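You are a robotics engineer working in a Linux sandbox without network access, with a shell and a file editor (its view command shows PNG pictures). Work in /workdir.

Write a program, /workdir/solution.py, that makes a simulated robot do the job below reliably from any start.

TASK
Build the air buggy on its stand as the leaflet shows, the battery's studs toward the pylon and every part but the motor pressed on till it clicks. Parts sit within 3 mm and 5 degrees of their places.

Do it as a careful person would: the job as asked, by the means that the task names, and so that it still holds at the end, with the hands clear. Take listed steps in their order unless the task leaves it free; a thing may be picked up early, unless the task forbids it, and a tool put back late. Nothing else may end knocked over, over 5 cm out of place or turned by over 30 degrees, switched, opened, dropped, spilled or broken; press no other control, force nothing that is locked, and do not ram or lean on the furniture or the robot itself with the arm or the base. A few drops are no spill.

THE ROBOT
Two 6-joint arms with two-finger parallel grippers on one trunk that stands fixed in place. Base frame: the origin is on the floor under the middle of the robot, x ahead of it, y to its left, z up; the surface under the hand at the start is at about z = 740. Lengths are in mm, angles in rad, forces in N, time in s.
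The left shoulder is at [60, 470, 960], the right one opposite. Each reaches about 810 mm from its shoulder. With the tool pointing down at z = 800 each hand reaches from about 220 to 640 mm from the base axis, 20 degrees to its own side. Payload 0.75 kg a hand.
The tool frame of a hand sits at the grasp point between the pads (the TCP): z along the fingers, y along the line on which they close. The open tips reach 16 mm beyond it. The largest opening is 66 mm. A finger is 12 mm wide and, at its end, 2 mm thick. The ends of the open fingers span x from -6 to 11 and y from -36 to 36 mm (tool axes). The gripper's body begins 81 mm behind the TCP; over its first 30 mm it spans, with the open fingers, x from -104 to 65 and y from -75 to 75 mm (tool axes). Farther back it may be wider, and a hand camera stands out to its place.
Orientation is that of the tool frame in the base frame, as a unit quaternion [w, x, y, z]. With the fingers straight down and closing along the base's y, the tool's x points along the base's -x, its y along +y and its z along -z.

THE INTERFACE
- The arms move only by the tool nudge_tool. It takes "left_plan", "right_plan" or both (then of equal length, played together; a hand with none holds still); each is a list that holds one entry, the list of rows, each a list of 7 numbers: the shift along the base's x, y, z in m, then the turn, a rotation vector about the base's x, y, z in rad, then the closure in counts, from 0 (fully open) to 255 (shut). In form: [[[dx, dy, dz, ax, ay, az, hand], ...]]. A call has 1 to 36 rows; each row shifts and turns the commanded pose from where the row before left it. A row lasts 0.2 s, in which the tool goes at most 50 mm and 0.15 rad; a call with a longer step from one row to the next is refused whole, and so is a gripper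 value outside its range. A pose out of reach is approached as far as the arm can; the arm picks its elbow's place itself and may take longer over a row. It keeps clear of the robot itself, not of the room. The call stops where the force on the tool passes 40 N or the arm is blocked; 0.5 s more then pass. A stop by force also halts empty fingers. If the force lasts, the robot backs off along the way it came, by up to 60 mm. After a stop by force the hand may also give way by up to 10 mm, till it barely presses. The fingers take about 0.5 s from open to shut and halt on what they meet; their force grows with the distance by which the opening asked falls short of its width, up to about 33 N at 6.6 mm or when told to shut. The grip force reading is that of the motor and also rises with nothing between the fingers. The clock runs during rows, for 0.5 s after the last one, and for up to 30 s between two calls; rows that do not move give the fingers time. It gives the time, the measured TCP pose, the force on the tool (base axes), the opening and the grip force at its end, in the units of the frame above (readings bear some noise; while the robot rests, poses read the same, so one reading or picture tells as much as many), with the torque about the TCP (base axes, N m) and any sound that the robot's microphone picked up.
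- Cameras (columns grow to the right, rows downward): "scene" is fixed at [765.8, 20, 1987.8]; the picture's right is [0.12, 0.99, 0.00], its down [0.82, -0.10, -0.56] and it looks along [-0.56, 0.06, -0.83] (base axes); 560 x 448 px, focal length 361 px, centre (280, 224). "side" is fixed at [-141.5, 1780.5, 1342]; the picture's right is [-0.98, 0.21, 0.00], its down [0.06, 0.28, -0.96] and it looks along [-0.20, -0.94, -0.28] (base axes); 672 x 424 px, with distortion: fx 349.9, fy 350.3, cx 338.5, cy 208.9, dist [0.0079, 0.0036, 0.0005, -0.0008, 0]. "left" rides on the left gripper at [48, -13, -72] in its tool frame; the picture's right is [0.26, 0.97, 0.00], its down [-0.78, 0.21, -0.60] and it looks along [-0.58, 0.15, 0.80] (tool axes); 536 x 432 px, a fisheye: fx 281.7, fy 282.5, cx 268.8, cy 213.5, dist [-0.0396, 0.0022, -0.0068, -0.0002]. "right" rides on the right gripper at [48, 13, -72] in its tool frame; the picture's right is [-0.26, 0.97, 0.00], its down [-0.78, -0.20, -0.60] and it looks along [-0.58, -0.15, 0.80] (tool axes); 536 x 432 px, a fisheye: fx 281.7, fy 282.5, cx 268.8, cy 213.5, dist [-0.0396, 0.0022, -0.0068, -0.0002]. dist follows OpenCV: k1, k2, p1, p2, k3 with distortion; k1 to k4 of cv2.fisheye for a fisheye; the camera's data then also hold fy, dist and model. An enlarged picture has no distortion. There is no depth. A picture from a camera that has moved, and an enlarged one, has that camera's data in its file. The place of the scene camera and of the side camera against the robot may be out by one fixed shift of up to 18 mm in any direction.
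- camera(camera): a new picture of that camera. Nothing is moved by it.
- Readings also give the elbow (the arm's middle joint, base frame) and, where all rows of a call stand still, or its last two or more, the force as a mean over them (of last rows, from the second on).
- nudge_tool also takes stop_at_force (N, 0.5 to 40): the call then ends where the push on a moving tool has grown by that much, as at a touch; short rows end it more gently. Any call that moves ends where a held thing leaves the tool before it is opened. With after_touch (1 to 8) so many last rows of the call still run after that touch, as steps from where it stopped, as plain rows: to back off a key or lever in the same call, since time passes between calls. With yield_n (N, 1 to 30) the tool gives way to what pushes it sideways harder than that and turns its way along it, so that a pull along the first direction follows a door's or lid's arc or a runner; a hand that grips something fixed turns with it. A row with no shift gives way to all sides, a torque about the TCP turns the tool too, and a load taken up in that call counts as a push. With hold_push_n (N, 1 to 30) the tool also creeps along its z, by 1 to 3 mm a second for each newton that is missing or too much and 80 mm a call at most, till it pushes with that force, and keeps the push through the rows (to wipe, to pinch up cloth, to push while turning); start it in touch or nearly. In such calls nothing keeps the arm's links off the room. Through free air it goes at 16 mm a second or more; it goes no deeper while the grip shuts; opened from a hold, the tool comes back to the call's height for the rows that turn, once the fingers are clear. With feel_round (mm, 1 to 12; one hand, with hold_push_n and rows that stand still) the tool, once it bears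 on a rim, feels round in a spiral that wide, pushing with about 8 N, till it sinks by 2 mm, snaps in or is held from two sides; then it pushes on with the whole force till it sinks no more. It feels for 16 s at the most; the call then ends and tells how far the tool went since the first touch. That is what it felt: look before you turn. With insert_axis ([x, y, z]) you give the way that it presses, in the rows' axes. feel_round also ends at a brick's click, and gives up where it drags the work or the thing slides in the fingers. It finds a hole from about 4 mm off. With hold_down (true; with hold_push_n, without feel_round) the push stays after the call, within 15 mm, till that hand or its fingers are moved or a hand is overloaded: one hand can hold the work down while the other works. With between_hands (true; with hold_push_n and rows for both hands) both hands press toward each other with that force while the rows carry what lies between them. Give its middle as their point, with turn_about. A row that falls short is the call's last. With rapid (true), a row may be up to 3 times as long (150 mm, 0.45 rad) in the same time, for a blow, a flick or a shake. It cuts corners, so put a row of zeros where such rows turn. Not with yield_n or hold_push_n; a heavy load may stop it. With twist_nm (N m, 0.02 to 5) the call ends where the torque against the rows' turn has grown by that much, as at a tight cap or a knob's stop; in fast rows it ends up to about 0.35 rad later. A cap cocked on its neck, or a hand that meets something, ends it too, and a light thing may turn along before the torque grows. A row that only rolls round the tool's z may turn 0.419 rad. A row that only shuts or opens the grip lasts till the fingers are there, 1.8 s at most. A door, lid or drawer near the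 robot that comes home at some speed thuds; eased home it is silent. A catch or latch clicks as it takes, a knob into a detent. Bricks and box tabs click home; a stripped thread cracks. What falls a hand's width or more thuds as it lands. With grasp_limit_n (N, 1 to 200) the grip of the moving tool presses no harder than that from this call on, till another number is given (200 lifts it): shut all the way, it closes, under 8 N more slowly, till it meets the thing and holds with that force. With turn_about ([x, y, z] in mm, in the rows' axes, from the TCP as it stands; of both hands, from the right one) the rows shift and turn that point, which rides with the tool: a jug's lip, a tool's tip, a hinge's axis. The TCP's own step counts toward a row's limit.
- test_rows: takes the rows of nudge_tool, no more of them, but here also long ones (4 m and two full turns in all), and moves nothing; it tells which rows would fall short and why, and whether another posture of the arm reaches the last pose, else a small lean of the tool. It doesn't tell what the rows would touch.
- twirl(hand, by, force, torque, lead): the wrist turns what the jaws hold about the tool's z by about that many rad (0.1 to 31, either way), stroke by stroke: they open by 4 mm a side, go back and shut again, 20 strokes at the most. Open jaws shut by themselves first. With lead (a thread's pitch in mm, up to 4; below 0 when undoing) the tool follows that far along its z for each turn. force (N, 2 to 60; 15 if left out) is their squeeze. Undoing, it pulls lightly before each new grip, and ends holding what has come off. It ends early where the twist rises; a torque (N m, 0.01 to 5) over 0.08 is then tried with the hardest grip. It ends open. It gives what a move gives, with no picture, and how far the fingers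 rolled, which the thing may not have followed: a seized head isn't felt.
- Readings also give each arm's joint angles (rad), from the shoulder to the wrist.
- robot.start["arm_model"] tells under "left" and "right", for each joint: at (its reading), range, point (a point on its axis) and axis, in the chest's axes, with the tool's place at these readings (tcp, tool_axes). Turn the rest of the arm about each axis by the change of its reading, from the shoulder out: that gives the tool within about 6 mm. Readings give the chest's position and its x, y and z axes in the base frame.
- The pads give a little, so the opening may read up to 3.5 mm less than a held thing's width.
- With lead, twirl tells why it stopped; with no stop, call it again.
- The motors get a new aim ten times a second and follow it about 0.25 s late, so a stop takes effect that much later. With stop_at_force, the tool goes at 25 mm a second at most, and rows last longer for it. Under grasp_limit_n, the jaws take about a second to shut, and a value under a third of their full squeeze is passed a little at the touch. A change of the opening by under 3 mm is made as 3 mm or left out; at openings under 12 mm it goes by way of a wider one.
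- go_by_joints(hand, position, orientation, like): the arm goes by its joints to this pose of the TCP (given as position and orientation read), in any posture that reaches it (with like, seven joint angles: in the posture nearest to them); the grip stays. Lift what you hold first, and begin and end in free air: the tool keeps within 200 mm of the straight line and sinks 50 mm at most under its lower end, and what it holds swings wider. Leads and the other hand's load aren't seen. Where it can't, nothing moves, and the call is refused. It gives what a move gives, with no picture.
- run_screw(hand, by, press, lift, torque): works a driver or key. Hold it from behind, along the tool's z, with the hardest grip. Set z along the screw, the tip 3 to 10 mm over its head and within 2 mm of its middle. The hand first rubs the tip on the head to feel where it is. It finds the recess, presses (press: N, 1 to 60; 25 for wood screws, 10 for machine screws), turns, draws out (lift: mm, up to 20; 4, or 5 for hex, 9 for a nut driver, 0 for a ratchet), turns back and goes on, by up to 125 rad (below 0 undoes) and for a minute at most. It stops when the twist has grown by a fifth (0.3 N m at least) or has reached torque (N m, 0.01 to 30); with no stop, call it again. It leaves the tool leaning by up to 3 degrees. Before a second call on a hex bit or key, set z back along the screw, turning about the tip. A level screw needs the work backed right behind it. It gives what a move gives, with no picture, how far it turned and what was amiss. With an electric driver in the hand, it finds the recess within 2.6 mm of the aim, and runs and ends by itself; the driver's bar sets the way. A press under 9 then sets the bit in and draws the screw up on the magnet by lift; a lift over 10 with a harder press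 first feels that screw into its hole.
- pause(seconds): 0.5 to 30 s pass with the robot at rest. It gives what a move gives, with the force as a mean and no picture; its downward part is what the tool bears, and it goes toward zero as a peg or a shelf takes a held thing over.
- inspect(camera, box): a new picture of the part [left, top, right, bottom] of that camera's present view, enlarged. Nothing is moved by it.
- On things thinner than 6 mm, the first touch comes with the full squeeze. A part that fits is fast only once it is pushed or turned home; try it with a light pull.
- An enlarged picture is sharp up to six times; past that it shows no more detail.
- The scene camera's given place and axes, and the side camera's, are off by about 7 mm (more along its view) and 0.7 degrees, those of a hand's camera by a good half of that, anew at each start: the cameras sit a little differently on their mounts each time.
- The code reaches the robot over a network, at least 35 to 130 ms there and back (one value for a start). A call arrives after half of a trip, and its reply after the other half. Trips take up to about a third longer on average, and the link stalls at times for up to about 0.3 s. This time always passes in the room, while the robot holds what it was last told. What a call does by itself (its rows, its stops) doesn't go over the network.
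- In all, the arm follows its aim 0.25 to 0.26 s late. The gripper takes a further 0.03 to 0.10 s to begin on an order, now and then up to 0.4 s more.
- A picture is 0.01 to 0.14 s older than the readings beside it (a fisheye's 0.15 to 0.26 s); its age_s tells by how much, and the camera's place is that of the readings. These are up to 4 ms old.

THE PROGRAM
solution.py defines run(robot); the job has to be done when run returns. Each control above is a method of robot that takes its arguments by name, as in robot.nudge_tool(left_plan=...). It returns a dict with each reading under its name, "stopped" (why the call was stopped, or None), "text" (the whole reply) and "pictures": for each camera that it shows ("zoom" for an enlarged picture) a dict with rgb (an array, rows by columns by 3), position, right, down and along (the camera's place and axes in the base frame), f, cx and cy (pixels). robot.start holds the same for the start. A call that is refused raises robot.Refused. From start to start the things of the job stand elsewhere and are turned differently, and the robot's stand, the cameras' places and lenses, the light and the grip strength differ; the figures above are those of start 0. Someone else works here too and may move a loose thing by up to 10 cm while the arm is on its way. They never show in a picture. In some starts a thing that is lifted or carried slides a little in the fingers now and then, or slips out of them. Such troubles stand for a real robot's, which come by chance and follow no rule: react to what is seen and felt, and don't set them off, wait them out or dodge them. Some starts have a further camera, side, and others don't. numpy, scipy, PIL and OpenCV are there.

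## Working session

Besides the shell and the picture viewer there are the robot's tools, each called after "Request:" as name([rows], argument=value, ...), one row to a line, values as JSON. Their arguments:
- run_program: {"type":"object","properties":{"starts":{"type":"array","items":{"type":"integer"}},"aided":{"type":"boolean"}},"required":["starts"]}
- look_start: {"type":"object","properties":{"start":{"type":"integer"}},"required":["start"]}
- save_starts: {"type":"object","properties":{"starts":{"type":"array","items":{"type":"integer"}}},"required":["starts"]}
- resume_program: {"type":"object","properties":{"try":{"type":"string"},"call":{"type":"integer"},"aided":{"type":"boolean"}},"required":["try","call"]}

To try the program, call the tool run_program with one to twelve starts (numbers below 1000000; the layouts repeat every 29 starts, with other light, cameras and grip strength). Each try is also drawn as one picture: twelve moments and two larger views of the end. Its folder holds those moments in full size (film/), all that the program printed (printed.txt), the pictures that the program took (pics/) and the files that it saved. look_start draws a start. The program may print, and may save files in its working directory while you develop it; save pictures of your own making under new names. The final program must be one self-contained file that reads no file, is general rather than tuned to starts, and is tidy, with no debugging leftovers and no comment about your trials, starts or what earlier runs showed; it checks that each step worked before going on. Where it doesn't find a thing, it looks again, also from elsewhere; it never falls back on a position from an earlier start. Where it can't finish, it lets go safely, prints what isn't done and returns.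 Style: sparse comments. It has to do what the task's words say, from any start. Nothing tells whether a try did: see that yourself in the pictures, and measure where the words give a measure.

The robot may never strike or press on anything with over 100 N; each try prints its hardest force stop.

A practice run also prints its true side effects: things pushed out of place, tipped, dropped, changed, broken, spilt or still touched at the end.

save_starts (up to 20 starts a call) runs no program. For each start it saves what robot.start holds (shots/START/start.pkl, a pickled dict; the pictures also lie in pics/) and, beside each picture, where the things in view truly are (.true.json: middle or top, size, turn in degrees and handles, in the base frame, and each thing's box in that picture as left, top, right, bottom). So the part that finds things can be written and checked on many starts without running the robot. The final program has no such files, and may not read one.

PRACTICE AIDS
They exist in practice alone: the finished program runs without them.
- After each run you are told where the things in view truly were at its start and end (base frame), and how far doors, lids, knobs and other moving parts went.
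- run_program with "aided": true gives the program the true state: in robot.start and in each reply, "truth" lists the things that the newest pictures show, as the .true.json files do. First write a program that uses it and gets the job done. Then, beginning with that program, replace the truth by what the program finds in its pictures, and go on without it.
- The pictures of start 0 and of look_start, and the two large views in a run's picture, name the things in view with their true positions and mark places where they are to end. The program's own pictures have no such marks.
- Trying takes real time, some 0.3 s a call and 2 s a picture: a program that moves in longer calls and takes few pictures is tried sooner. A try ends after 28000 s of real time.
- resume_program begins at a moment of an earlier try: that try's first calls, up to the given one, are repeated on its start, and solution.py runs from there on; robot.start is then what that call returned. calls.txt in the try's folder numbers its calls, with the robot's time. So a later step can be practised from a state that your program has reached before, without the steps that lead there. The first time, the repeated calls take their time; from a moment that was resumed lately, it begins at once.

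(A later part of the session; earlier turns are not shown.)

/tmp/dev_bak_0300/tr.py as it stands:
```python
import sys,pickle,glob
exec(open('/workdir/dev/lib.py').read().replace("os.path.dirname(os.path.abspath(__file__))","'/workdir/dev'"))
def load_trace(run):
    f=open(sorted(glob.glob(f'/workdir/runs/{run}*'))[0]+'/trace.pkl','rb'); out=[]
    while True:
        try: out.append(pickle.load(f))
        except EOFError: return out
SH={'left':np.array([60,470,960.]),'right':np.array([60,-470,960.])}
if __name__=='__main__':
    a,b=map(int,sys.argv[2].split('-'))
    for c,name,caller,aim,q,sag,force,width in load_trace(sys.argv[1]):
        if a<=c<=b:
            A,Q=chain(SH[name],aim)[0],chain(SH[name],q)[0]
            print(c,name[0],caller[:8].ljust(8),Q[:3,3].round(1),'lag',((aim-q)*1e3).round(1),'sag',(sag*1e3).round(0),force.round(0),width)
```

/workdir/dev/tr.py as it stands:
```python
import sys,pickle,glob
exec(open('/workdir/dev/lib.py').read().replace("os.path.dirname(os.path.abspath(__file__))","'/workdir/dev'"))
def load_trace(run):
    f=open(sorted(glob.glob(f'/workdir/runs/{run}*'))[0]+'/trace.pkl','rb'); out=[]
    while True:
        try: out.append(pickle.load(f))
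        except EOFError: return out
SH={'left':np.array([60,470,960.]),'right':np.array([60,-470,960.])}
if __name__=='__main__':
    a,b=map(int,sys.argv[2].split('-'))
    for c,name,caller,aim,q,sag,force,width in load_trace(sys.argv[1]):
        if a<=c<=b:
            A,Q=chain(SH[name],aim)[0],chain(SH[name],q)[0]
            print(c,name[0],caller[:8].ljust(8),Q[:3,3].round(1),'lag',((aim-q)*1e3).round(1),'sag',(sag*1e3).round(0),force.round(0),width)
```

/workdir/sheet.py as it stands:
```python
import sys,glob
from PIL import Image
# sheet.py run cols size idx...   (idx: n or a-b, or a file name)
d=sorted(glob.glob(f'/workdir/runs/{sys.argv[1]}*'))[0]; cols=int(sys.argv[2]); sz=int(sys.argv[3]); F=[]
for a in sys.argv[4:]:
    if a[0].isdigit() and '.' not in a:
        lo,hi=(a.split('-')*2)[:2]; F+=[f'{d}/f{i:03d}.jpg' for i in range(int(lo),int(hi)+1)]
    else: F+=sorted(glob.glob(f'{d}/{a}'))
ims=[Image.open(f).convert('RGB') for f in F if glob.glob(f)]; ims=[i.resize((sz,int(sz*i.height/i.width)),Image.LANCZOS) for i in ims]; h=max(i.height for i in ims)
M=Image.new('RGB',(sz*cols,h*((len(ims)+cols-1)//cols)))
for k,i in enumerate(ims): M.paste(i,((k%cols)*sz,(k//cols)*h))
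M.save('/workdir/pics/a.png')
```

Request:
run_program(starts=[79,80,81,82,83,84,85,86,87,88,89,90])

```text
start 79: the program ran to its end; ended at 1795 s after 976 calls; force stops 0; side effects: none; picture: runs/050_start79/film.png
truly, at the start (base frame, mm): buggy motor middle [450.0, -130.0, 780.0], turned 0.0 degrees; buggy wheel middle [335.0, 277.0, 786.0], turned -90.0 degrees; buggy wheel middle [335.0, 201.0, 786.0], turned -90.0 degrees; buggy wheel middle [397.0, 277.0, 786.0], turned -90.0 degrees; buggy wheel middle [397.0, 201.0, 786.0], turned -90.0 degrees; motor pylon middle [520.0, -140.0, 791.0], turned -90.0 degrees; motor clamp middle [450.0, -215.0, 773.0], turned -90.0 degrees; buggy propeller middle [520.0, -220.0, 785.0], turned -90.0 degrees; purple block battery middle [375.0, -145.0, 774.0], turned -90.0 degrees; buggy cab middle [500.0, 240.0, 788.0], turned -90.0 degrees; roof beacon middle [385.0, -225.0, 783.0], turned -90.0 degrees; buggy switch middle [315.0, -140.0, 780.0], turned -90.0 degrees; buggy bumper middle [320.0, -215.0, 772.0], turned 0.0 degrees; rear right axle middle [398.0, 83.0, 787.0], turned to 0.0 degrees (shut 0.0, open 360.0); buggy chassis middle [430.0, 19.0, 795.0], turned -90.0 degrees; front right axle middle [398.0, -33.0, 787.0], turned to 0.0 degrees (shut 0.0, open 360.0)
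truly, at the end (base frame, mm): buggy motor middle [429.0, 91.0, 852.0], turned -1.0 degrees; buggy wheel middle [466.0, -33.0, 787.0], turned 90.0 degrees; buggy wheel middle [393.0, 83.0, 787.0], turned 90.0 degrees; buggy wheel middle [393.0, -33.0, 787.0], turned -90.0 degrees; buggy wheel middle [466.0, 83.0, 787.0], turned -90.0 degrees; motor pylon middle [430.0, 87.0, 824.0], turned -91.0 degrees; motor clamp middle [430.0, 87.0, 855.0], turned 90.0 degrees; buggy propeller middle [427.0, 109.0, 848.0], turned 179.0 degrees; purple block battery middle [430.0, 25.0, 806.0], turned -90.0 degrees; buggy cab middle [430.0, 25.0, 821.0], turned -90.0 degrees; roof beacon middle [430.0, 36.0, 851.0], turned 138.0 degrees; buggy switch middle [430.0, -29.0, 812.0], turned 90.0 degrees; buggy bumper middle [430.0, -64.0, 804.0], turned 90.0 degrees; rear right axle middle [397.0, 83.0, 787.0], turned to -21.7 degrees (shut 0.0, open 360.0)
truly, parts that move: rear right axle turns from 0 (shut) to 360 (open) degrees: 0 at the start, -22.1 to 0.3 on the way, -21.7 at the end; front right axle turns from 0 (shut) to 360 (open) degrees: 0 at the start, 0 to 9.4 on the way, 9.4 at the end; front left axle turns from 0 (shut) to 360 (open) degrees: -0 at the start, -0.1 to 7.5 on the way, 7.1 at the end; rear left axle turns from 0 (shut) to 360 (open) degrees: -0 at the start, -4.2 to 8.1 on the way, 6.8 at the end

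start 80: the program ran to its end; ended at 1869 s after 1058 calls; force stops 0; side effects: none; picture: runs/050_start80/film.png
truly, at the start (base frame, mm): buggy motor middle [450.0, -130.0, 780.0], turned 0.0 degrees; buggy wheel middle [335.0, 277.0, 786.0], turned -90.0 degrees; buggy wheel middle [335.0, 201.0, 786.0], turned -90.0 degrees; buggy wheel middle [397.0, 277.0, 786.0], turned -90.0 degrees; buggy wheel middle [397.0, 201.0, 786.0], turned -90.0 degrees; motor pylon middle [520.0, -140.0, 791.0], turned -90.0 degrees; motor clamp middle [450.0, -215.0, 773.0], turned -90.0 degrees; buggy propeller middle [520.0, -220.0, 785.0], turned -90.0 degrees; purple block battery middle [375.0, -145.0, 774.0], turned -90.0 degrees; buggy cab middle [500.0, 240.0, 788.0], turned -90.0 degrees; roof beacon middle [385.0, -225.0, 783.0], turned -90.0 degrees; buggy switch middle [315.0, -140.0, 780.0], turned -90.0 degrees; buggy bumper middle [320.0, -215.0, 772.0], turned 0.0 degrees; buggy chassis middle [430.0, 19.0, 795.0], turned -90.0 degrees; rear right axle middle [398.0, 83.0, 787.0], turned to 0.0 degrees (shut 0.0, open 360.0); air buggy board middle [425.0, 25.0, 768.0], turned -90.0 degrees
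truly, at the end (base frame, mm): buggy motor middle [429.0, 91.0, 852.0], turned -1.0 degrees; buggy wheel middle [466.0, -34.0, 787.0], turned 90.0 degrees; buggy wheel middle [393.0, 82.0, 787.0], turned 90.0 degrees; buggy wheel middle [393.0, -34.0, 787.0], turned -90.0 degrees; buggy wheel middle [466.0, 82.0, 787.0], turned -90.0 degrees; motor pylon middle [429.0, 86.0, 824.0], turned -91.0 degrees; motor clamp middle [429.0, 86.0, 855.0], turned 90.0 degrees; buggy propeller middle [427.0, 108.0, 848.0], turned 179.0 degrees; purple block battery middle [430.0, 24.0, 806.0], turned -90.0 degrees; buggy cab middle [430.0, 24.0, 821.0], turned -90.0 degrees; roof beacon middle [430.0, 35.0, 851.0], turned 150.0 degrees; buggy switch middle [430.0, -30.0, 812.0], turned 90.0 degrees; buggy bumper middle [430.0, -65.0, 804.0], turned 90.0 degrees
truly, parts that move: rear right axle turns from 0 (shut) to 360 (open) degrees: 0 at the start, -5 to 0 on the way, -3.1 at the end; front right axle turns from 0 (shut) to 360 (open) degrees: 0 at the start, -9.7 to 0 on the way, -9.2 at the end; front left axle turns from 0 (shut) to 360 (open) degrees: -0 at the start, -0.1 to 34.2 on the way, 28.1 at the end; rear left axle turns from 0 (shut) to 360 (open) degrees: -0 at the start, -0.7 to 10.2 on the way, 7.3 at the end

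start 81: the program ran to its end; ended at 1630 s after 972 calls; force stops 0; side effects: none; picture: runs/050_start81/film.png
truly, at the start (base frame, mm): buggy motor middle [450.0, -230.0, 780.0], turned 0.0 degrees; buggy wheel middle [335.0, 177.0, 786.0], turned -90.0 degrees; buggy wheel middle [335.0, 101.0, 786.0], turned -90.0 degrees; buggy wheel middle [397.0, 177.0, 786.0], turned -90.0 degrees; buggy wheel middle [397.0, 101.0, 786.0], turned -90.0 degrees; motor pylon middle [520.0, -240.0, 791.0], turned -90.0 degrees; motor clamp middle [450.0, -315.0, 773.0], turned -90.0 degrees; buggy propeller middle [520.0, -320.0, 785.0], turned -90.0 degrees; purple block battery middle [375.0, -245.0, 774.0], turned -90.0 degrees; buggy cab middle [500.0, 140.0, 788.0], turned -90.0 degrees; roof beacon middle [385.0, -325.0, 783.0], turned -90.0 degrees; buggy switch middle [315.0, -240.0, 780.0], turned -90.0 degrees; buggy bumper middle [320.0, -315.0, 772.0], turned 0.0 degrees; rear right axle middle [398.0, -17.0, 787.0], turned to 0.0 degrees (shut 0.0, open 360.0); buggy chassis middle [430.0, -82.0, 795.0], turned -90.0 degrees; front right axle middle [398.0, -133.0, 787.0], turned to 0.0 degrees (shut 0.0, open 360.0)
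truly, at the end (base frame, mm): buggy motor middle [429.0, -9.0, 852.0], turned 1.0 degrees; buggy wheel middle [393.0, -133.0, 787.0], turned -90.0 degrees; buggy wheel middle [466.0, -134.0, 787.0], turned -90.0 degrees; buggy wheel middle [393.0, -17.0, 787.0], turned -90.0 degrees; buggy wheel middle [467.0, -18.0, 787.0], turned -90.0 degrees; motor pylon middle [430.0, -14.0, 824.0], turned -90.0 degrees; motor clamp middle [430.0, -14.0, 855.0], turned 90.0 degrees; buggy propeller middle [427.0, 9.0, 848.0], turned -179.0 degrees; purple block battery middle [430.0, -76.0, 806.0], turned -89.0 degrees; buggy cab middle [430.0, -76.0, 821.0], turned -90.0 degrees; roof beacon middle [430.0, -65.0, 851.0], turned 179.0 degrees; buggy switch middle [430.0, -130.0, 812.0], turned -89.0 degrees; buggy bumper middle [430.0, -165.0, 804.0], turned -90.0 degrees; front right axle middle [397.0, -133.0, 787.0], turned to -10.1 degrees (shut 0.0, open 360.0); buggy chassis middle [430.0, -82.0, 795.0], turned -90.0 degrees
truly, parts that move: rear right axle turns from 0 (shut) to 360 (open) degrees: 0 at the start, 0 to 47.7 on the way, 47.6 at the end; front right axle turns from 0 (shut) to 360 (open) degrees: 0 at the start, -11.2 to 0 on the way, -10.1 at the end; front left axle turns from 0 (shut) to 360 (open) degrees: -0 at the start, -0 to 11.9 on the way, 1.9 at the end; rear left axle turns from 0 (shut) to 360 (open) degrees: -0 at the start, -7.5 to 2 on the way, -7.5 at the end

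start 82: the program ran to its end; ended at 1815 s after 1010 calls; force stops 0; side effects: none; picture: runs/050_start82/film.png
truly, at the start (base frame, mm): buggy motor middle [450.0, -80.0, 780.0], turned 0.0 degrees; buggy wheel middle [335.0, 327.0, 786.0], turned -90.0 degrees; buggy wheel middle [335.0, 251.0, 786.0], turned -90.0 degrees; buggy wheel middle [397.0, 327.0, 786.0], turned -90.0 degrees; buggy wheel middle [397.0, 251.0, 786.0], turned -90.0 degrees; motor pylon middle [520.0, -90.0, 791.0], turned -90.0 degrees; motor clamp middle [450.0, -165.0, 773.0], turned -90.0 degrees; buggy propeller middle [520.0, -170.0, 785.0], turned -90.0 degrees; purple block battery middle [375.0, -95.0, 774.0], turned -90.0 degrees; buggy cab middle [500.0, 290.0, 788.0], turned -90.0 degrees; roof beacon middle [385.0, -175.0, 783.0], turned -90.0 degrees; buggy switch middle [315.0, -90.0, 780.0], turned -90.0 degrees; buggy bumper middle [320.0, -165.0, 772.0], turned 0.0 degrees; rear right axle middle [398.0, 133.0, 787.0], turned to 0.0 degrees (shut 0.0, open 360.0); buggy chassis middle [430.0, 69.0, 795.0], turned -90.0 degrees; front right axle middle [398.0, 17.0, 787.0], turned to 0.0 degrees (shut 0.0, open 360.0)
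truly, at the end (base frame, mm): buggy motor middle [430.0, 142.0, 852.0], turned -1.0 degrees; buggy wheel middle [393.0, 133.0, 787.0], turned -90.0 degrees; buggy wheel middle [393.0, 17.0, 787.0], turned 90.0 degrees; buggy wheel middle [466.0, 17.0, 787.0], turned 90.0 degrees; buggy wheel middle [466.0, 133.0, 787.0], turned -90.0 degrees; motor pylon middle [430.0, 137.0, 824.0], turned -91.0 degrees; motor clamp middle [430.0, 137.0, 855.0], turned -91.0 degrees; buggy propeller middle [428.0, 160.0, 848.0], turned 179.0 degrees; purple block battery middle [430.0, 75.0, 806.0], turned -89.0 degrees; buggy cab middle [430.0, 75.0, 821.0], turned -90.0 degrees; roof beacon middle [430.0, 86.0, 851.0], turned 104.0 degrees; buggy switch middle [430.0, 21.0, 812.0], turned -90.0 degrees; buggy bumper middle [430.0, -14.0, 804.0], turned 90.0 degrees; rear right axle middle [397.0, 133.0, 787.0], turned to -51.2 degrees (shut 0.0, open 360.0); buggy chassis middle [430.0, 69.0, 795.0], turned -90.0 degrees
truly, parts that move: rear right axle turns from 0 (shut) to 360 (open) degrees: 0 at the start, -51.5 to 2 on the way, -51.2 at the end; front right axle turns from 0 (shut) to 360 (open) degrees: 0 at the start, -0.8 to 26.7 on the way, 26 at the end; front left axle turns from 0 (shut) to 360 (open) degrees: -0 at the start, -23.7 to 0.1 on the way, -21.6 at the end; rear left axle turns from 0 (shut) to 360 (open) degrees: -0 at the start, -4.1 to 16.2 on the way, 16.2 at the end

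start 83: the program ran to its end; ended at 1811 s after 1057 calls; force stops 0; side effects: none; picture: runs/050_start83/film.png
truly, at the start (base frame, mm): buggy motor middle [500.0, -130.0, 780.0], turned 0.0 degrees; buggy wheel middle [385.0, 277.0, 786.0], turned -90.0 degrees; buggy wheel middle [385.0, 201.0, 786.0], turned -90.0 degrees; buggy wheel middle [447.0, 277.0, 786.0], turned -90.0 degrees; buggy wheel middle [447.0, 201.0, 786.0], turned -90.0 degrees; motor pylon middle [570.0, -140.0, 791.0], turned -90.0 degrees; motor clamp middle [500.0, -215.0, 773.0], turned -90.0 degrees; buggy propeller middle [570.0, -220.0, 785.0], turned -90.0 degrees; purple block battery middle [425.0, -145.0, 774.0], turned -90.0 degrees; buggy cab middle [550.0, 240.0, 788.0], turned -90.0 degrees; roof beacon middle [435.0, -225.0, 783.0], turned -90.0 degrees; buggy switch middle [365.0, -140.0, 780.0], turned -90.0 degrees; buggy bumper middle [370.0, -215.0, 772.0], turned 0.0 degrees; front right axle middle [448.0, -33.0, 787.0], turned to 0.0 degrees (shut 0.0, open 360.0); buggy chassis middle [480.0, 18.0, 795.0], turned -90.0 degrees; air buggy board middle [475.0, 25.0, 768.0], turned -90.0 degrees
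truly, at the end (base frame, mm): buggy motor middle [479.0, 91.0, 852.0], turned -1.0 degrees; buggy wheel middle [516.0, -34.0, 787.0], turned 90.0 degrees; buggy wheel middle [443.0, 82.0, 787.0], turned 90.0 degrees; buggy wheel middle [443.0, -34.0, 787.0], turned -90.0 degrees; buggy wheel middle [516.0, 82.0, 787.0], turned -90.0 degrees; motor pylon middle [480.0, 86.0, 824.0], turned -90.0 degrees; motor clamp middle [480.0, 86.0, 855.0], turned -90.0 degrees; buggy propeller middle [477.0, 108.0, 848.0], turned 180.0 degrees; purple block battery middle [480.0, 24.0, 806.0], turned -91.0 degrees; buggy cab middle [480.0, 24.0, 821.0], turned -90.0 degrees; roof beacon middle [480.0, 35.0, 851.0], turned 136.0 degrees; buggy switch middle [480.0, -30.0, 812.0], turned 91.0 degrees; buggy bumper middle [480.0, -65.0, 804.0], turned 90.0 degrees
truly, parts that move: front right axle turns from 0 (shut) to 360 (open) degrees: 0 at the start, -8.5 to 2 on the way, -8.4 at the end; front left axle turns from 0 (shut) to 360 (open) degrees: -0 at the start, -3.8 to 11.8 on the way, 11.8 at the end; rear right axle turns from 0 (shut) to 360 (open) degrees: 0 at the start, -8.3 to 0.5 on the way, -7.8 at the end; rear left axle turns from 0 (shut) to 360 (open) degrees: -0 at the start, -0 to 28.8 on the way, 26.5 at the end

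start 84: the program ran to its end; ended at 2189 s after 1233 calls; force stops 0; side effects: none; picture: runs/050_start84/film.png
truly, at the start (base frame, mm): buggy motor middle [450.0, -230.0, 780.0], turned 0.0 degrees; buggy wheel middle [335.0, 177.0, 786.0], turned -90.0 degrees; buggy wheel middle [335.0, 101.0, 786.0], turned -90.0 degrees; buggy wheel middle [397.0, 177.0, 786.0], turned -90.0 degrees; buggy wheel middle [397.0, 101.0, 786.0], turned -90.0 degrees; motor pylon middle [520.0, -240.0, 791.0], turned -90.0 degrees; motor clamp middle [450.0, -315.0, 773.0], turned -90.0 degrees; buggy propeller middle [520.0, -320.0, 785.0], turned -90.0 degrees; purple block battery middle [375.0, -245.0, 774.0], turned -90.0 degrees; buggy cab middle [500.0, 140.0, 788.0], turned -90.0 degrees; roof beacon middle [385.0, -325.0, 783.0], turned -90.0 degrees; buggy switch middle [315.0, -240.0, 780.0], turned -90.0 degrees; buggy bumper middle [320.0, -315.0, 772.0], turned 0.0 degrees; rear right axle middle [398.0, -17.0, 787.0], turned to 0.0 degrees (shut 0.0, open 360.0); buggy chassis middle [430.0, -82.0, 795.0], turned -90.0 degrees; air buggy board middle [425.0, -75.0, 768.0], turned -90.0 degrees
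truly, at the end (base frame, mm): buggy motor middle [429.0, -9.0, 852.0], turned 0.0 degrees; buggy wheel middle [393.0, -134.0, 787.0], turned -90.0 degrees; buggy wheel middle [466.0, -134.0, 787.0], turned -90.0 degrees; buggy wheel middle [393.0, -18.0, 787.0], turned -90.0 degrees; buggy wheel middle [466.0, -18.0, 787.0], turned -90.0 degrees; motor pylon middle [430.0, -14.0, 824.0], turned -90.0 degrees; motor clamp middle [430.0, -14.0, 855.0], turned 90.0 degrees; buggy propeller middle [426.0, 8.0, 848.0], turned 180.0 degrees; purple block battery middle [430.0, -76.0, 806.0], turned -90.0 degrees; buggy cab middle [430.0, -76.0, 821.0], turned -90.0 degrees; roof beacon middle [430.0, -65.0, 851.0], turned 177.0 degrees; buggy switch middle [430.0, -130.0, 812.0], turned -90.0 degrees; buggy bumper middle [430.0, -165.0, 804.0], turned -90.0 degrees; front right axle middle [397.0, -134.0, 787.0], turned to -25.0 degrees (shut 0.0, open 360.0); buggy chassis middle [430.0, -82.0, 795.0], turned -90.0 degrees
truly, parts that move: rear right axle turns from 0 (shut) to 360 (open) degrees: 0 at the start, -12.3 to 0.1 on the way, -11.3 at the end; front right axle turns from 0 (shut) to 360 (open) degrees: 0 at the start, -32.1 to 0 on the way, -25 at the end; front left axle turns from 0 (shut) to 360 (open) degrees: -0 at the start, -2.8 to 11.5 on the way, 10.8 at the end; rear left axle turns from 0 (shut) to 360 (open) degrees: -0 at the start, -0 to 27.4 on the way, 26.9 at the end

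start 85: the program ran to its end; ended at 1774 s after 983 calls; force stops 0; side effects: none; picture: runs/050_start85/film.png
truly, at the start (base frame, mm): buggy motor middle [450.0, -180.0, 780.0], turned 0.0 degrees; buggy wheel middle [335.0, 227.0, 786.0], turned -90.0 degrees; buggy wheel middle [335.0, 151.0, 786.0], turned -90.0 degrees; buggy wheel middle [397.0, 227.0, 786.0], turned -90.0 degrees; buggy wheel middle [397.0, 151.0, 786.0], turned -90.0 degrees; motor pylon middle [520.0, -190.0, 791.0], turned -90.0 degrees; motor clamp middle [450.0, -265.0, 773.0], turned -90.0 degrees; buggy propeller middle [520.0, -270.0, 785.0], turned -90.0 degrees; purple block battery middle [375.0, -195.0, 774.0], turned -90.0 degrees; buggy cab middle [500.0, 190.0, 788.0], turned -90.0 degrees; roof beacon middle [385.0, -275.0, 783.0], turned -90.0 degrees; buggy switch middle [315.0, -190.0, 780.0], turned -90.0 degrees; buggy bumper middle [320.0, -265.0, 772.0], turned 0.0 degrees; front right axle middle [398.0, -83.0, 787.0], turned to 0.0 degrees (shut 0.0, open 360.0); rear right axle middle [398.0, 33.0, 787.0], turned to 0.0 degrees (shut 0.0, open 360.0); buggy chassis middle [430.0, -31.0, 795.0], turned -90.0 degrees
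truly, at the end (base frame, mm): buggy motor middle [430.0, 41.0, 852.0], turned 0.0 degrees; buggy wheel middle [393.0, -84.0, 787.0], turned -90.0 degrees; buggy wheel middle [393.0, 32.0, 787.0], turned 90.0 degrees; buggy wheel middle [466.0, -84.0, 787.0], turned 90.0 degrees; buggy wheel middle [466.0, 32.0, 787.0], turned -90.0 degrees; motor pylon middle [430.0, 36.0, 824.0], turned -90.0 degrees; motor clamp middle [430.0, 36.0, 855.0], turned 90.0 degrees; buggy propeller middle [427.0, 58.0, 848.0], turned 180.0 degrees; purple block battery middle [430.0, -26.0, 806.0], turned -90.0 degrees; buggy cab middle [430.0, -26.0, 821.0], turned -90.0 degrees; roof beacon middle [430.0, -15.0, 851.0], turned 116.0 degrees; buggy switch middle [430.0, -80.0, 812.0], turned -89.0 degrees; buggy bumper middle [430.0, -115.0, 804.0], turned 90.0 degrees; front right axle middle [397.0, -84.0, 787.0], turned to -7.6 degrees (shut 0.0, open 360.0)
truly, parts that move: front right axle turns from 0 (shut) to 360 (open) degrees: 0 at the start, -8.7 to 2 on the way, -7.6 at the end; rear right axle turns from 0 (shut) to 360 (open) degrees: 0 at the start, -3 to 0.1 on the way, 0.1 at the end; front left axle turns from 0 (shut) to 360 (open) degrees: -0 at the start, -0 to 22.5 on the way, 20.1 at the end; rear left axle turns from 0 (shut) to 360 (open) degrees: -0 at the start, -6 to 4.9 on the way, 4.3 at the end

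start 86: the program ran to its end; ended at 1703 s after 966 calls; force stops 0; side effects: none; picture: runs/050_start86/film.png
truly, at the start (base frame, mm): buggy motor middle [450.0, -280.0, 780.0], turned 0.0 degrees; buggy wheel middle [335.0, 127.0, 786.0], turned -90.0 degrees; buggy wheel middle [335.0, 51.0, 786.0], turned -90.0 degrees; buggy wheel middle [397.0, 127.0, 786.0], turned -90.0 degrees; buggy wheel middle [397.0, 51.0, 786.0], turned -90.0 degrees; motor pylon middle [520.0, -290.0, 791.0], turned -90.0 degrees; motor clamp middle [450.0, -365.0, 773.0], turned -90.0 degrees; buggy propeller middle [520.0, -370.0, 785.0], turned -90.0 degrees; purple block battery middle [375.0, -295.0, 774.0], turned -90.0 degrees; buggy cab middle [500.0, 90.0, 788.0], turned -90.0 degrees; roof beacon middle [385.0, -375.0, 783.0], turned -90.0 degrees; buggy switch middle [315.0, -290.0, 780.0], turned -90.0 degrees; buggy bumper middle [320.0, -365.0, 772.0], turned 0.0 degrees; rear right axle middle [398.0, -67.0, 787.0], turned to 0.0 degrees (shut 0.0, open 360.0); buggy chassis middle [430.0, -132.0, 795.0], turned -90.0 degrees; front right axle middle [398.0, -183.0, 787.0], turned to 0.0 degrees (shut 0.0, open 360.0)
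truly, at the end (base frame, mm): buggy motor middle [430.0, -59.0, 852.0], turned 0.0 degrees; buggy wheel middle [467.0, -68.0, 787.0], turned 90.0 degrees; buggy wheel middle [466.0, -184.0, 787.0], turned -90.0 degrees; buggy wheel middle [393.0, -68.0, 787.0], turned -90.0 degrees; buggy wheel middle [393.0, -184.0, 787.0], turned 90.0 degrees; motor pylon middle [430.0, -64.0, 824.0], turned -90.0 degrees; motor clamp middle [430.0, -64.0, 855.0], turned -90.0 degrees; buggy propeller middle [427.0, -42.0, 848.0], turned 180.0 degrees; purple block battery middle [430.0, -126.0, 806.0], turned -90.0 degrees; buggy cab middle [430.0, -126.0, 821.0], turned -90.0 degrees; roof beacon middle [430.0, -115.0, 851.0], turned -63.0 degrees; buggy switch middle [430.0, -180.0, 812.0], turned -89.0 degrees; buggy bumper middle [430.0, -215.0, 804.0], turned -90.0 degrees; front right axle middle [397.0, -184.0, 787.0], turned to -4.9 degrees (shut 0.0, open 360.0); buggy chassis middle [430.0, -132.0, 795.0], turned -90.0 degrees; air buggy board middle [425.0, -125.0, 768.0], turned -90.0 degrees
truly, parts that move: rear right axle turns from 0 (shut) to 360 (open) degrees: 0 at the start, -13.4 to 0 on the way, -0.3 at the end; front right axle turns from 0 (shut) to 360 (open) degrees: 0 at the start, -8.1 to 0 on the way, -4.9 at the end; rear left axle turns from 0 (shut) to 360 (open) degrees: -0 at the start, -0 to 15 on the way, 14.5 at the end; front left axle turns from 0 (shut) to 360 (open) degrees: -0 at the start, -0.1 to 15.7 on the way, 2.3 at the end

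start 87: the program ran to its end; ended at 1765 s after 968 calls; force stops 0; side effects: none; picture: runs/050_start87/film.png
truly, at the start (base frame, mm): buggy motor middle [450.0, -130.0, 780.0], turned 0.0 degrees; buggy wheel middle [335.0, 277.0, 786.0], turned -90.0 degrees; buggy wheel middle [335.0, 201.0, 786.0], turned -90.0 degrees; buggy wheel middle [397.0, 277.0, 786.0], turned -90.0 degrees; buggy wheel middle [397.0, 201.0, 786.0], turned -90.0 degrees; motor pylon middle [520.0, -140.0, 791.0], turned -90.0 degrees; motor clamp middle [450.0, -215.0, 773.0], turned -90.0 degrees; buggy propeller middle [520.0, -220.0, 785.0], turned -90.0 degrees; purple block battery middle [375.0, -145.0, 774.0], turned -90.0 degrees; buggy cab middle [500.0, 240.0, 788.0], turned -90.0 degrees; roof beacon middle [385.0, -225.0, 783.0], turned -90.0 degrees; buggy switch middle [315.0, -140.0, 780.0], turned -90.0 degrees; buggy bumper middle [320.0, -215.0, 772.0], turned 0.0 degrees; front right axle middle [398.0, -33.0, 787.0], turned to 0.0 degrees (shut 0.0, open 360.0); rear right axle middle [398.0, 83.0, 787.0], turned to 0.0 degrees (shut 0.0, open 360.0); buggy chassis middle [430.0, 18.0, 795.0], turned -90.0 degrees
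truly, at the end (base frame, mm): buggy motor middle [429.0, 91.0, 852.0], turned 0.0 degrees; buggy wheel middle [466.0, -34.0, 787.0], turned 90.0 degrees; buggy wheel middle [393.0, 82.0, 787.0], turned 90.0 degrees; buggy wheel middle [393.0, -34.0, 787.0], turned -90.0 degrees; buggy wheel middle [466.0, 82.0, 787.0], turned -90.0 degrees; motor pylon middle [430.0, 86.0, 824.0], turned -91.0 degrees; motor clamp middle [430.0, 86.0, 855.0], turned 90.0 degrees; buggy propeller middle [427.0, 109.0, 848.0], turned 180.0 degrees; purple block battery middle [430.0, 24.0, 806.0], turned -90.0 degrees; buggy cab middle [430.0, 24.0, 821.0], turned -90.0 degrees; roof beacon middle [430.0, 35.0, 851.0], turned 103.0 degrees; buggy switch middle [430.0, -30.0, 812.0], turned 90.0 degrees; buggy bumper middle [430.0, -65.0, 804.0], turned 90.0 degrees
truly, parts that move: front right axle turns from 0 (shut) to 360 (open) degrees: 0 at the start, -10 to 0 on the way, -9.8 at the end; rear right axle turns from 0 (shut) to 360 (open) degrees: 0 at the start, -1.8 to 15.6 on the way, -1.6 at the end; front left axle turns from 0 (shut) to 360 (open) degrees: -0 at the start, -2.4 to 15.7 on the way, 15.5 at the end; rear left axle turns from 0 (shut) to 360 (open) degrees: -0 at the start, -2.3 to 8.4 on the way, 6.7 at the end

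start 88: the program ran to its end; ended at 1863 s after 1006 calls; force stops 0; side effects: none; picture: runs/050_start88/film.png
truly, at the start (base frame, mm): buggy motor middle [450.0, -180.0, 780.0], turned 0.0 degrees; buggy wheel middle [335.0, 227.0, 786.0], turned -90.0 degrees; buggy wheel middle [335.0, 151.0, 786.0], turned -90.0 degrees; buggy wheel middle [397.0, 227.0, 786.0], turned -90.0 degrees; buggy wheel middle [397.0, 151.0, 786.0], turned -90.0 degrees; motor pylon middle [520.0, -190.0, 791.0], turned -90.0 degrees; motor clamp middle [450.0, -265.0, 773.0], turned -90.0 degrees; buggy propeller middle [520.0, -270.0, 785.0], turned -90.0 degrees; purple block battery middle [375.0, -195.0, 774.0], turned -90.0 degrees; buggy cab middle [500.0, 190.0, 788.0], turned -90.0 degrees; roof beacon middle [385.0, -275.0, 783.0], turned -90.0 degrees; buggy switch middle [315.0, -190.0, 780.0], turned -90.0 degrees; buggy bumper middle [320.0, -265.0, 772.0], turned 0.0 degrees; rear right axle middle [398.0, 33.0, 787.0], turned to 0.0 degrees (shut 0.0, open 360.0); buggy chassis middle [430.0, -32.0, 795.0], turned -90.0 degrees; front right axle middle [398.0, -83.0, 787.0], turned to 0.0 degrees (shut 0.0, open 360.0)
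truly, at the end (base frame, mm): buggy motor middle [429.0, 41.0, 852.0], turned 0.0 degrees; buggy wheel middle [393.0, -84.0, 787.0], turned -90.0 degrees; buggy wheel middle [393.0, 32.0, 787.0], turned 90.0 degrees; buggy wheel middle [467.0, -84.0, 787.0], turned 90.0 degrees; buggy wheel middle [467.0, 32.0, 787.0], turned -90.0 degrees; motor pylon middle [430.0, 36.0, 824.0], turned -90.0 degrees; motor clamp middle [430.0, 36.0, 855.0], turned 90.0 degrees; buggy propeller middle [427.0, 58.0, 848.0], turned 180.0 degrees; purple block battery middle [430.0, -26.0, 806.0], turned -89.0 degrees; buggy cab middle [430.0, -26.0, 821.0], turned -90.0 degrees; roof beacon middle [430.0, -15.0, 851.0], turned 102.0 degrees; buggy switch middle [430.0, -80.0, 812.0], turned -90.0 degrees; buggy bumper middle [430.0, -115.0, 804.0], turned 90.0 degrees; front right axle middle [398.0, -84.0, 787.0], turned to -14.4 degrees (shut 0.0, open 360.0)
truly, parts that move: rear right axle turns from 0 (shut) to 360 (open) degrees: 0 at the start, -15.5 to 0 on the way, -13.4 at the end; front right axle turns from 0 (shut) to 360 (open) degrees: 0 at the start, -15.2 to 1.7 on the way, -14.4 at the end; front left axle turns from 0 (shut) to 360 (open) degrees: -0 at the start, -0.1 to 4.1 on the way, 2.3 at the end; rear left axle turns from 0 (shut) to 360 (open) degrees: -0 at the start, -0 to 22 on the way, 21.2 at the end

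start 89: the program ran to its end; ended at 1878 s after 1035 calls; force stops 0; side effects: none; picture: runs/050_start89/film.png
truly, at the start (base frame, mm): buggy motor middle [450.0, -280.0, 780.0], turned 0.0 degrees; buggy wheel middle [335.0, 127.0, 786.0], turned -90.0 degrees; buggy wheel middle [335.0, 51.0, 786.0], turned -90.0 degrees; buggy wheel middle [397.0, 127.0, 786.0], turned -90.0 degrees; buggy wheel middle [397.0, 51.0, 786.0], turned -90.0 degrees; motor pylon middle [520.0, -290.0, 791.0], turned -90.0 degrees; motor clamp middle [450.0, -365.0, 773.0], turned -90.0 degrees; buggy propeller middle [520.0, -370.0, 785.0], turned -90.0 degrees; purple block battery middle [375.0, -295.0, 774.0], turned -90.0 degrees; buggy cab middle [500.0, 90.0, 788.0], turned -90.0 degrees; roof beacon middle [385.0, -375.0, 783.0], turned -90.0 degrees; buggy switch middle [315.0, -290.0, 780.0], turned -90.0 degrees; buggy bumper middle [320.0, -365.0, 772.0], turned 0.0 degrees; rear right axle middle [398.0, -67.0, 787.0], turned to 0.0 degrees (shut 0.0, open 360.0); front right axle middle [398.0, -183.0, 787.0], turned to 0.0 degrees (shut 0.0, open 360.0); buggy chassis middle [430.0, -132.0, 795.0], turned -90.0 degrees
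truly, at the end (base frame, mm): buggy motor middle [429.0, -60.0, 852.0], turned 1.0 degrees; buggy wheel middle [466.0, -68.0, 787.0], turned 90.0 degrees; buggy wheel middle [466.0, -184.0, 787.0], turned -90.0 degrees; buggy wheel middle [393.0, -68.0, 787.0], turned -90.0 degrees; buggy wheel middle [393.0, -184.0, 787.0], turned 90.0 degrees; motor pylon middle [430.0, -64.0, 824.0], turned -90.0 degrees; motor clamp middle [430.0, -64.0, 855.0], turned -90.0 degrees; buggy propeller middle [434.0, -42.0, 851.0], turned 1.0 degrees; purple block battery middle [430.0, -126.0, 806.0], turned -89.0 degrees; buggy cab middle [430.0, -126.0, 821.0], turned -90.0 degrees; roof beacon middle [430.0, -115.0, 851.0], turned -62.0 degrees; buggy switch middle [430.0, -180.0, 812.0], turned -90.0 degrees; buggy bumper middle [430.0, -215.0, 804.0], turned -90.0 degrees; front right axle middle [397.0, -184.0, 787.0], turned to -26.4 degrees (shut 0.0, open 360.0); buggy chassis middle [430.0, -133.0, 795.0], turned -90.0 degrees; air buggy board middle [425.0, -126.0, 768.0], turned -90.0 degrees
truly, parts that move: rear right axle turns from 0 (shut) to 360 (open) degrees: 0 at the start, -11.4 to 1.1 on the way, -3.5 at the end; front right axle turns from 0 (shut) to 360 (open) degrees: 0 at the start, -27.9 to 0 on the way, -26.4 at the end; rear left axle turns from 0 (shut) to 360 (open) degrees: -0 at the start, -0 to 10.9 on the way, 10.6 at the end; front left axle turns from 0 (shut) to 360 (open) degrees: -0 at the start, -0.1 to 2.1 on the way, 1.9 at the end

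start 90: the program ran to its end; ended at 2263 s after 1178 calls; force stops 0; side effects: none; picture: runs/050_start90/film.png
truly, at the start (base frame, mm): buggy motor middle [500.0, -130.0, 780.0], turned 0.0 degrees; buggy wheel middle [385.0, 277.0, 786.0], turned -90.0 degrees; buggy wheel middle [385.0, 201.0, 786.0], turned -90.0 degrees; buggy wheel middle [447.0, 277.0, 786.0], turned -90.0 degrees; buggy wheel middle [447.0, 201.0, 786.0], turned -90.0 degrees; motor pylon middle [570.0, -140.0, 791.0], turned -90.0 degrees; motor clamp middle [500.0, -215.0, 773.0], turned -90.0 degrees; buggy propeller middle [570.0, -220.0, 785.0], turned -90.0 degrees; purple block battery middle [425.0, -145.0, 774.0], turned -90.0 degrees; buggy cab middle [550.0, 240.0, 788.0], turned -90.0 degrees; roof beacon middle [435.0, -225.0, 783.0], turned -90.0 degrees; buggy switch middle [365.0, -140.0, 780.0], turned -90.0 degrees; buggy bumper middle [370.0, -215.0, 772.0], turned 0.0 degrees; buggy chassis middle [480.0, 18.0, 795.0], turned -90.0 degrees; front right axle middle [448.0, -33.0, 787.0], turned to 0.0 degrees (shut 0.0, open 360.0); air buggy board middle [475.0, 25.0, 768.0], turned -90.0 degrees
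truly, at the end (base frame, mm): buggy motor middle [160.0, 40.0, 53.0], turned -3.0 degrees; buggy wheel middle [516.0, -33.0, 787.0], turned -91.0 degrees; buggy wheel middle [444.0, 84.0, 787.0], turned 89.0 degrees; buggy wheel middle [443.0, -32.0, 787.0], turned -91.0 degrees; buggy wheel middle [518.0, 83.0, 787.0], turned -91.0 degrees; motor pylon middle [481.0, 88.0, 824.0], turned -91.0 degrees; motor clamp middle [500.0, -215.0, 773.0], turned -90.0 degrees; buggy propeller middle [570.0, -220.0, 785.0], turned -90.0 degrees; purple block battery middle [480.0, 26.0, 806.0], turned -91.0 degrees; buggy cab middle [480.0, 26.0, 821.0], turned -91.0 degrees; roof beacon middle [435.0, -225.0, 783.0], turned -90.0 degrees; buggy switch middle [480.0, -28.0, 812.0], turned 90.0 degrees; buggy bumper middle [479.0, -63.0, 804.0], turned 89.0 degrees
truly, parts that move: front right axle turns from 0 (shut) to 360 (open) degrees: 0 at the start, -6.8 to 13.7 on the way, -4.2 at the end; front left axle turns from 0 (shut) to 360 (open) degrees: -0 at the start, -14.1 to 56 on the way, 56 at the end; rear right axle turns from 0 (shut) to 360 (open) degrees: 0 at the start, -0.6 to 19.3 on the way, 8.8 at the end; rear left axle turns from 0 (shut) to 360 (open) degrees: -0 at the start, -10 to 16.1 on the way, 16 at the end
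Stopped because the motor is not to be seen. Not fitted: motor, clamp, propeller, beacon
```

```bash
cd /workdir; c=$(grep "CHECKPOINT.*motor" runs/050_start90/log.txt | sed -E 's/^\[([0-9]+).*/\1/'); W=190 ./lg2 050_start90 $c 99999 "try " | head -40; grep -h "chain" runs/050_start90/log.txt | tail -3 | sed 's/np.float64//g' | cut -c1-200
```

```text
[770 p251 997s] part pylon 0.84 [-0.36 0.33 -0.52 0.11 0.24 -0.45]
[770 p251 997s] CHECKPOINT 770 motor
[770 p251 999s] plan motor 6.95
[770 p251 999s] do rP50
[775 p252 1005s] part motor 0.70 [-0.04 -0.45 1.27 0.15 -1.35 -0.16]
[781 p252 1007s] shut 18.30 20 [-0.54 -0.78 0.14 -0.02 0.24 0.15]
[785 p253 1011s] part motor 0.83 [0.58 0.45 0.07 0.06 1.22 0.01]
[785 p253 1011s] plan motor 4.46
[785 p253 1011s] do rS50
[788 p254 1017s] buggy 0.77 [0.02 -0.71 0.32 -0.11 -0.25 0.02]
[790 p256 1020s] part motor 0.82 [0.02 0.04 -0.05 -0.04 0.05 -0.07]
[793 p257 1023s] buggy 0.77 [0. -0.79 0.23 -0.11 -0.22 -0.03]
[795 p259 1024s] part motor 0.83 [-0.02 -0.08 0.04 0.02 0.01 -0.02]
[796 p259 1025s] in 7.17 [0.7 0.36 0.] [0.31 -0.03 -0.21] [-3.5 -2.1 0.9]
[797 p259 1025s] in 6.10 [1.24 -0.53 0.] [-0.2 -0.26 -0.03] [-1.3 -0.9 0.2]
[798 p259 1026s] in 4.78 [0.45 0.5 -0.] [0.24 -0.24 0.25] [-6.3 -5.2 -0.6]
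[799 p259 1026s] in 4.68 [0.68 -0.64 0.] [-0.18 0.04 -0.19] [-4.1 -5.2 0.8]
[800 p259 1026s] in 3.07 [0.54 -0.07 0.] [-0.14 -0.07 -0.01] [2. 1.4 1.4]
[801 p259 1027s] in 0.34 [-0.18 0.83 -0.] [0.13 -0.03 0.09] [-1.7 -1.6 1.9]
[802 p259 1027s] bear 2 0.36 [-0.44 0.79 -0.] [-0.15 0.01 -0.03] [2.5 3.2 2.6]
[803 p259 1028s] bear 3 0.28 [-0.5 0.72 -0.] [-0.22 0.02 -0.02] [0.8 1.3 4.5]
[807 p259 1036s] TEXT heard: thud, thud
[808 p261 1045s] buggy 0.49 [1.83 -5.04 6.01 6.22 -1.87 -1.95]
[810 p263 1048s] part motor 0.34 [-1.51 -0.03 -0.55 -3.41 0.2 0.73]
[817 p264 1058s] buggy 0.69 [2.25 -4.81 6.33 6.35 -1.51 -0.54]
[819 p266 1061s] part motor 0.25 [0.24 2.49 -1.53 -0.46 0.31 -0.74]
[826 p267 1074s] buggy 0.70 [2.72 -5.32 6.18 6.13 -1.68 -0.5]
[828 p269 1077s] part motor 0.32 [0.36 -3.51 -1.07 2.8 -2.87 -1.52]
[835 p270 1087s] buggy 0.68 [2.58 -4.65 6.56 6.36 -1.77 -0.56]
[837 p272 1091s] part motor 0.32 [0.69 9.45 0.79 -5.45 -6.67 2.87]
[837 p272 1091s] TROUBLE the motor does not sit in its place
[846 p273 1105s] buggy 0.78 [3.03 -5.19 6.39 6.04 -1.71 -0.6]
[859 p273 1110s] shut 25.00 26 [-0.61 0.52 -0.45 0.45 -0.17 -0.29]
[865 p273 1116s] reseat right 26 [-3.04 2.53 -2.26 0.12 0.15 0.15] [-1.2 -3.9 2.6]
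[871 p273 1121s] reseat right 26 [-2.82 2.33 -0.64 -0.17 0.15 0.07] [5.5 -0.2 11.5]
[879 p274 1130s] review 0.76 [0.5 0.54 -0. -0.12 -0.17 -0.78]
[883 p275 1134s] review 0.76 [0.4 0.71 0.18 -0.12 -0.17 -0.76]
[1177 p542 1511s] Traceback (most recent call last):
[1177 p542 1511s] GAVE UP the motor is not to be seen
[739 p243 961s] chain [('right', (50.0), (25.6), array([481.,  88., 797.]))] 2
[770 p251 999s] chain [('right', (50.0), np.int64(20), array([481.,  86., 852.]))] 10
[785 p253 1011s] chain [('right', (50.0), (19.3), array([481.,  86., 852.]))] 2
```

```bash
cd /workdir; python dev/tr.py 050_start90 795-809 | cut -c1-150; sed -n '803,808p' runs/050_start90/calls.txt | cut -c1-200; python sheet.py 050_start90 4 330 255 256 258 260
```

```text
796 r correct  [478.2  78.6 873.1] lag [ -2.1 -10.8   0.2  15.3  -8.5  -8.7] sag [ -0. -22.  -7.   7.  -1.  -5.] [-4. -2.  1.] 18.3
797 r correct  [477.7  79.3 872. ] lag [-2.5 -9.7 -7.9  3.1 -3.7 -0.4] sag [ -0. -22.  -7.   7.  -1.  -5.] [-1. -1.  0.] 18.3
798 r correct  [478.5  78.4 870.7] lag [ -3.3  -9.9 -10.   10.5  -4.2 -11. ] sag [ -0. -22.  -7.   7.  -1.  -5.] [-6. -5. -1.] 18.3
799 r correct  [478.2  79.4 870.6] lag [-3.4 -9.3 -9.5  4.4 -6.  -4. ] sag [ -0. -22.  -7.   7.  -1.  -5.] [-4. -5.  1.] 18.3
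800 r correct  [478.3  78.8 869. ] lag [-3.4 -7.6 -8.2 -0.1 -4.1 -0.6] sag [ -0. -22.  -7.   7.  -1.  -5.] [2. 1. 1.] 18.3
801 r correct  [479.   78.  866.3] lag [ -2.7  -8.5 -10.8   2.4  -3.9  -1.8] sag [ -0. -22.  -7.   7.  -1.  -5.] [-2. -2.  2.] 18.3
802 r bear     [479.3  78.  866.3] lag [-3.4 -9.5  0.5  1.9 -2.9 -1.4] sag [ -0. -22.  -7.   7.  -1.  -5.] [2. 3. 3.] 18.3
803 r bear     [479.3  78.  866.2] lag [-5.6 -6.3  0.7  1.2 -1.2 -2. ] sag [ -0. -22.  -7.   7.  -1.  -5.] [1. 1. 4.] 18.3
804 r grip     [479.5  77.6 864.9] lag [-4.6 -8.1  0.1 -0.7 -1.8 -4. ] sag [ -0. -22.  -7.   7.  -1.  -5.] [-2. -1.  3.] 24.2
805 r follow   [477.9  74.9 869.1] lag [ -5.1 -50.3   7.8  12.   -3.   -5.2] sag [ -0. -22.  -7.   7.  -1.  -5.] [ 8.  8. -3.] 24.2
806 r follow   [480.3  59.8 901.4] lag [  1.  -37.8  -5.3   7.5  -1.6  -6.7] sag [ -2. -27.  -3.  10.  -3.  -6.] [ 8.  7. -2.] 25.4
807 r photogra [480.2  59.8 901.6] lag [  0.9 -37.1  -5.9   7.7  -1.6  -6.7] sag [  0. -26.  -6.   9.  -4.  -8.] [ 8.  7. -2.] 25.4
809 r photogra [480.1  59.8 902.6] lag [  0.8 -35.4  -6.2   7.7  -2.3  -6.7] sag [  0. -26.  -6.   9.  -4.  -8.] [ 4.  4. -2.] 25.4
803 1492.2 s nudge_tool
804 1495.6 s nudge_tool
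805 1497.6 s nudge_tool
806 1500.6 s nudge_tool
807 1501.4 s nudge_tool
808 1501.5 s inspect
```

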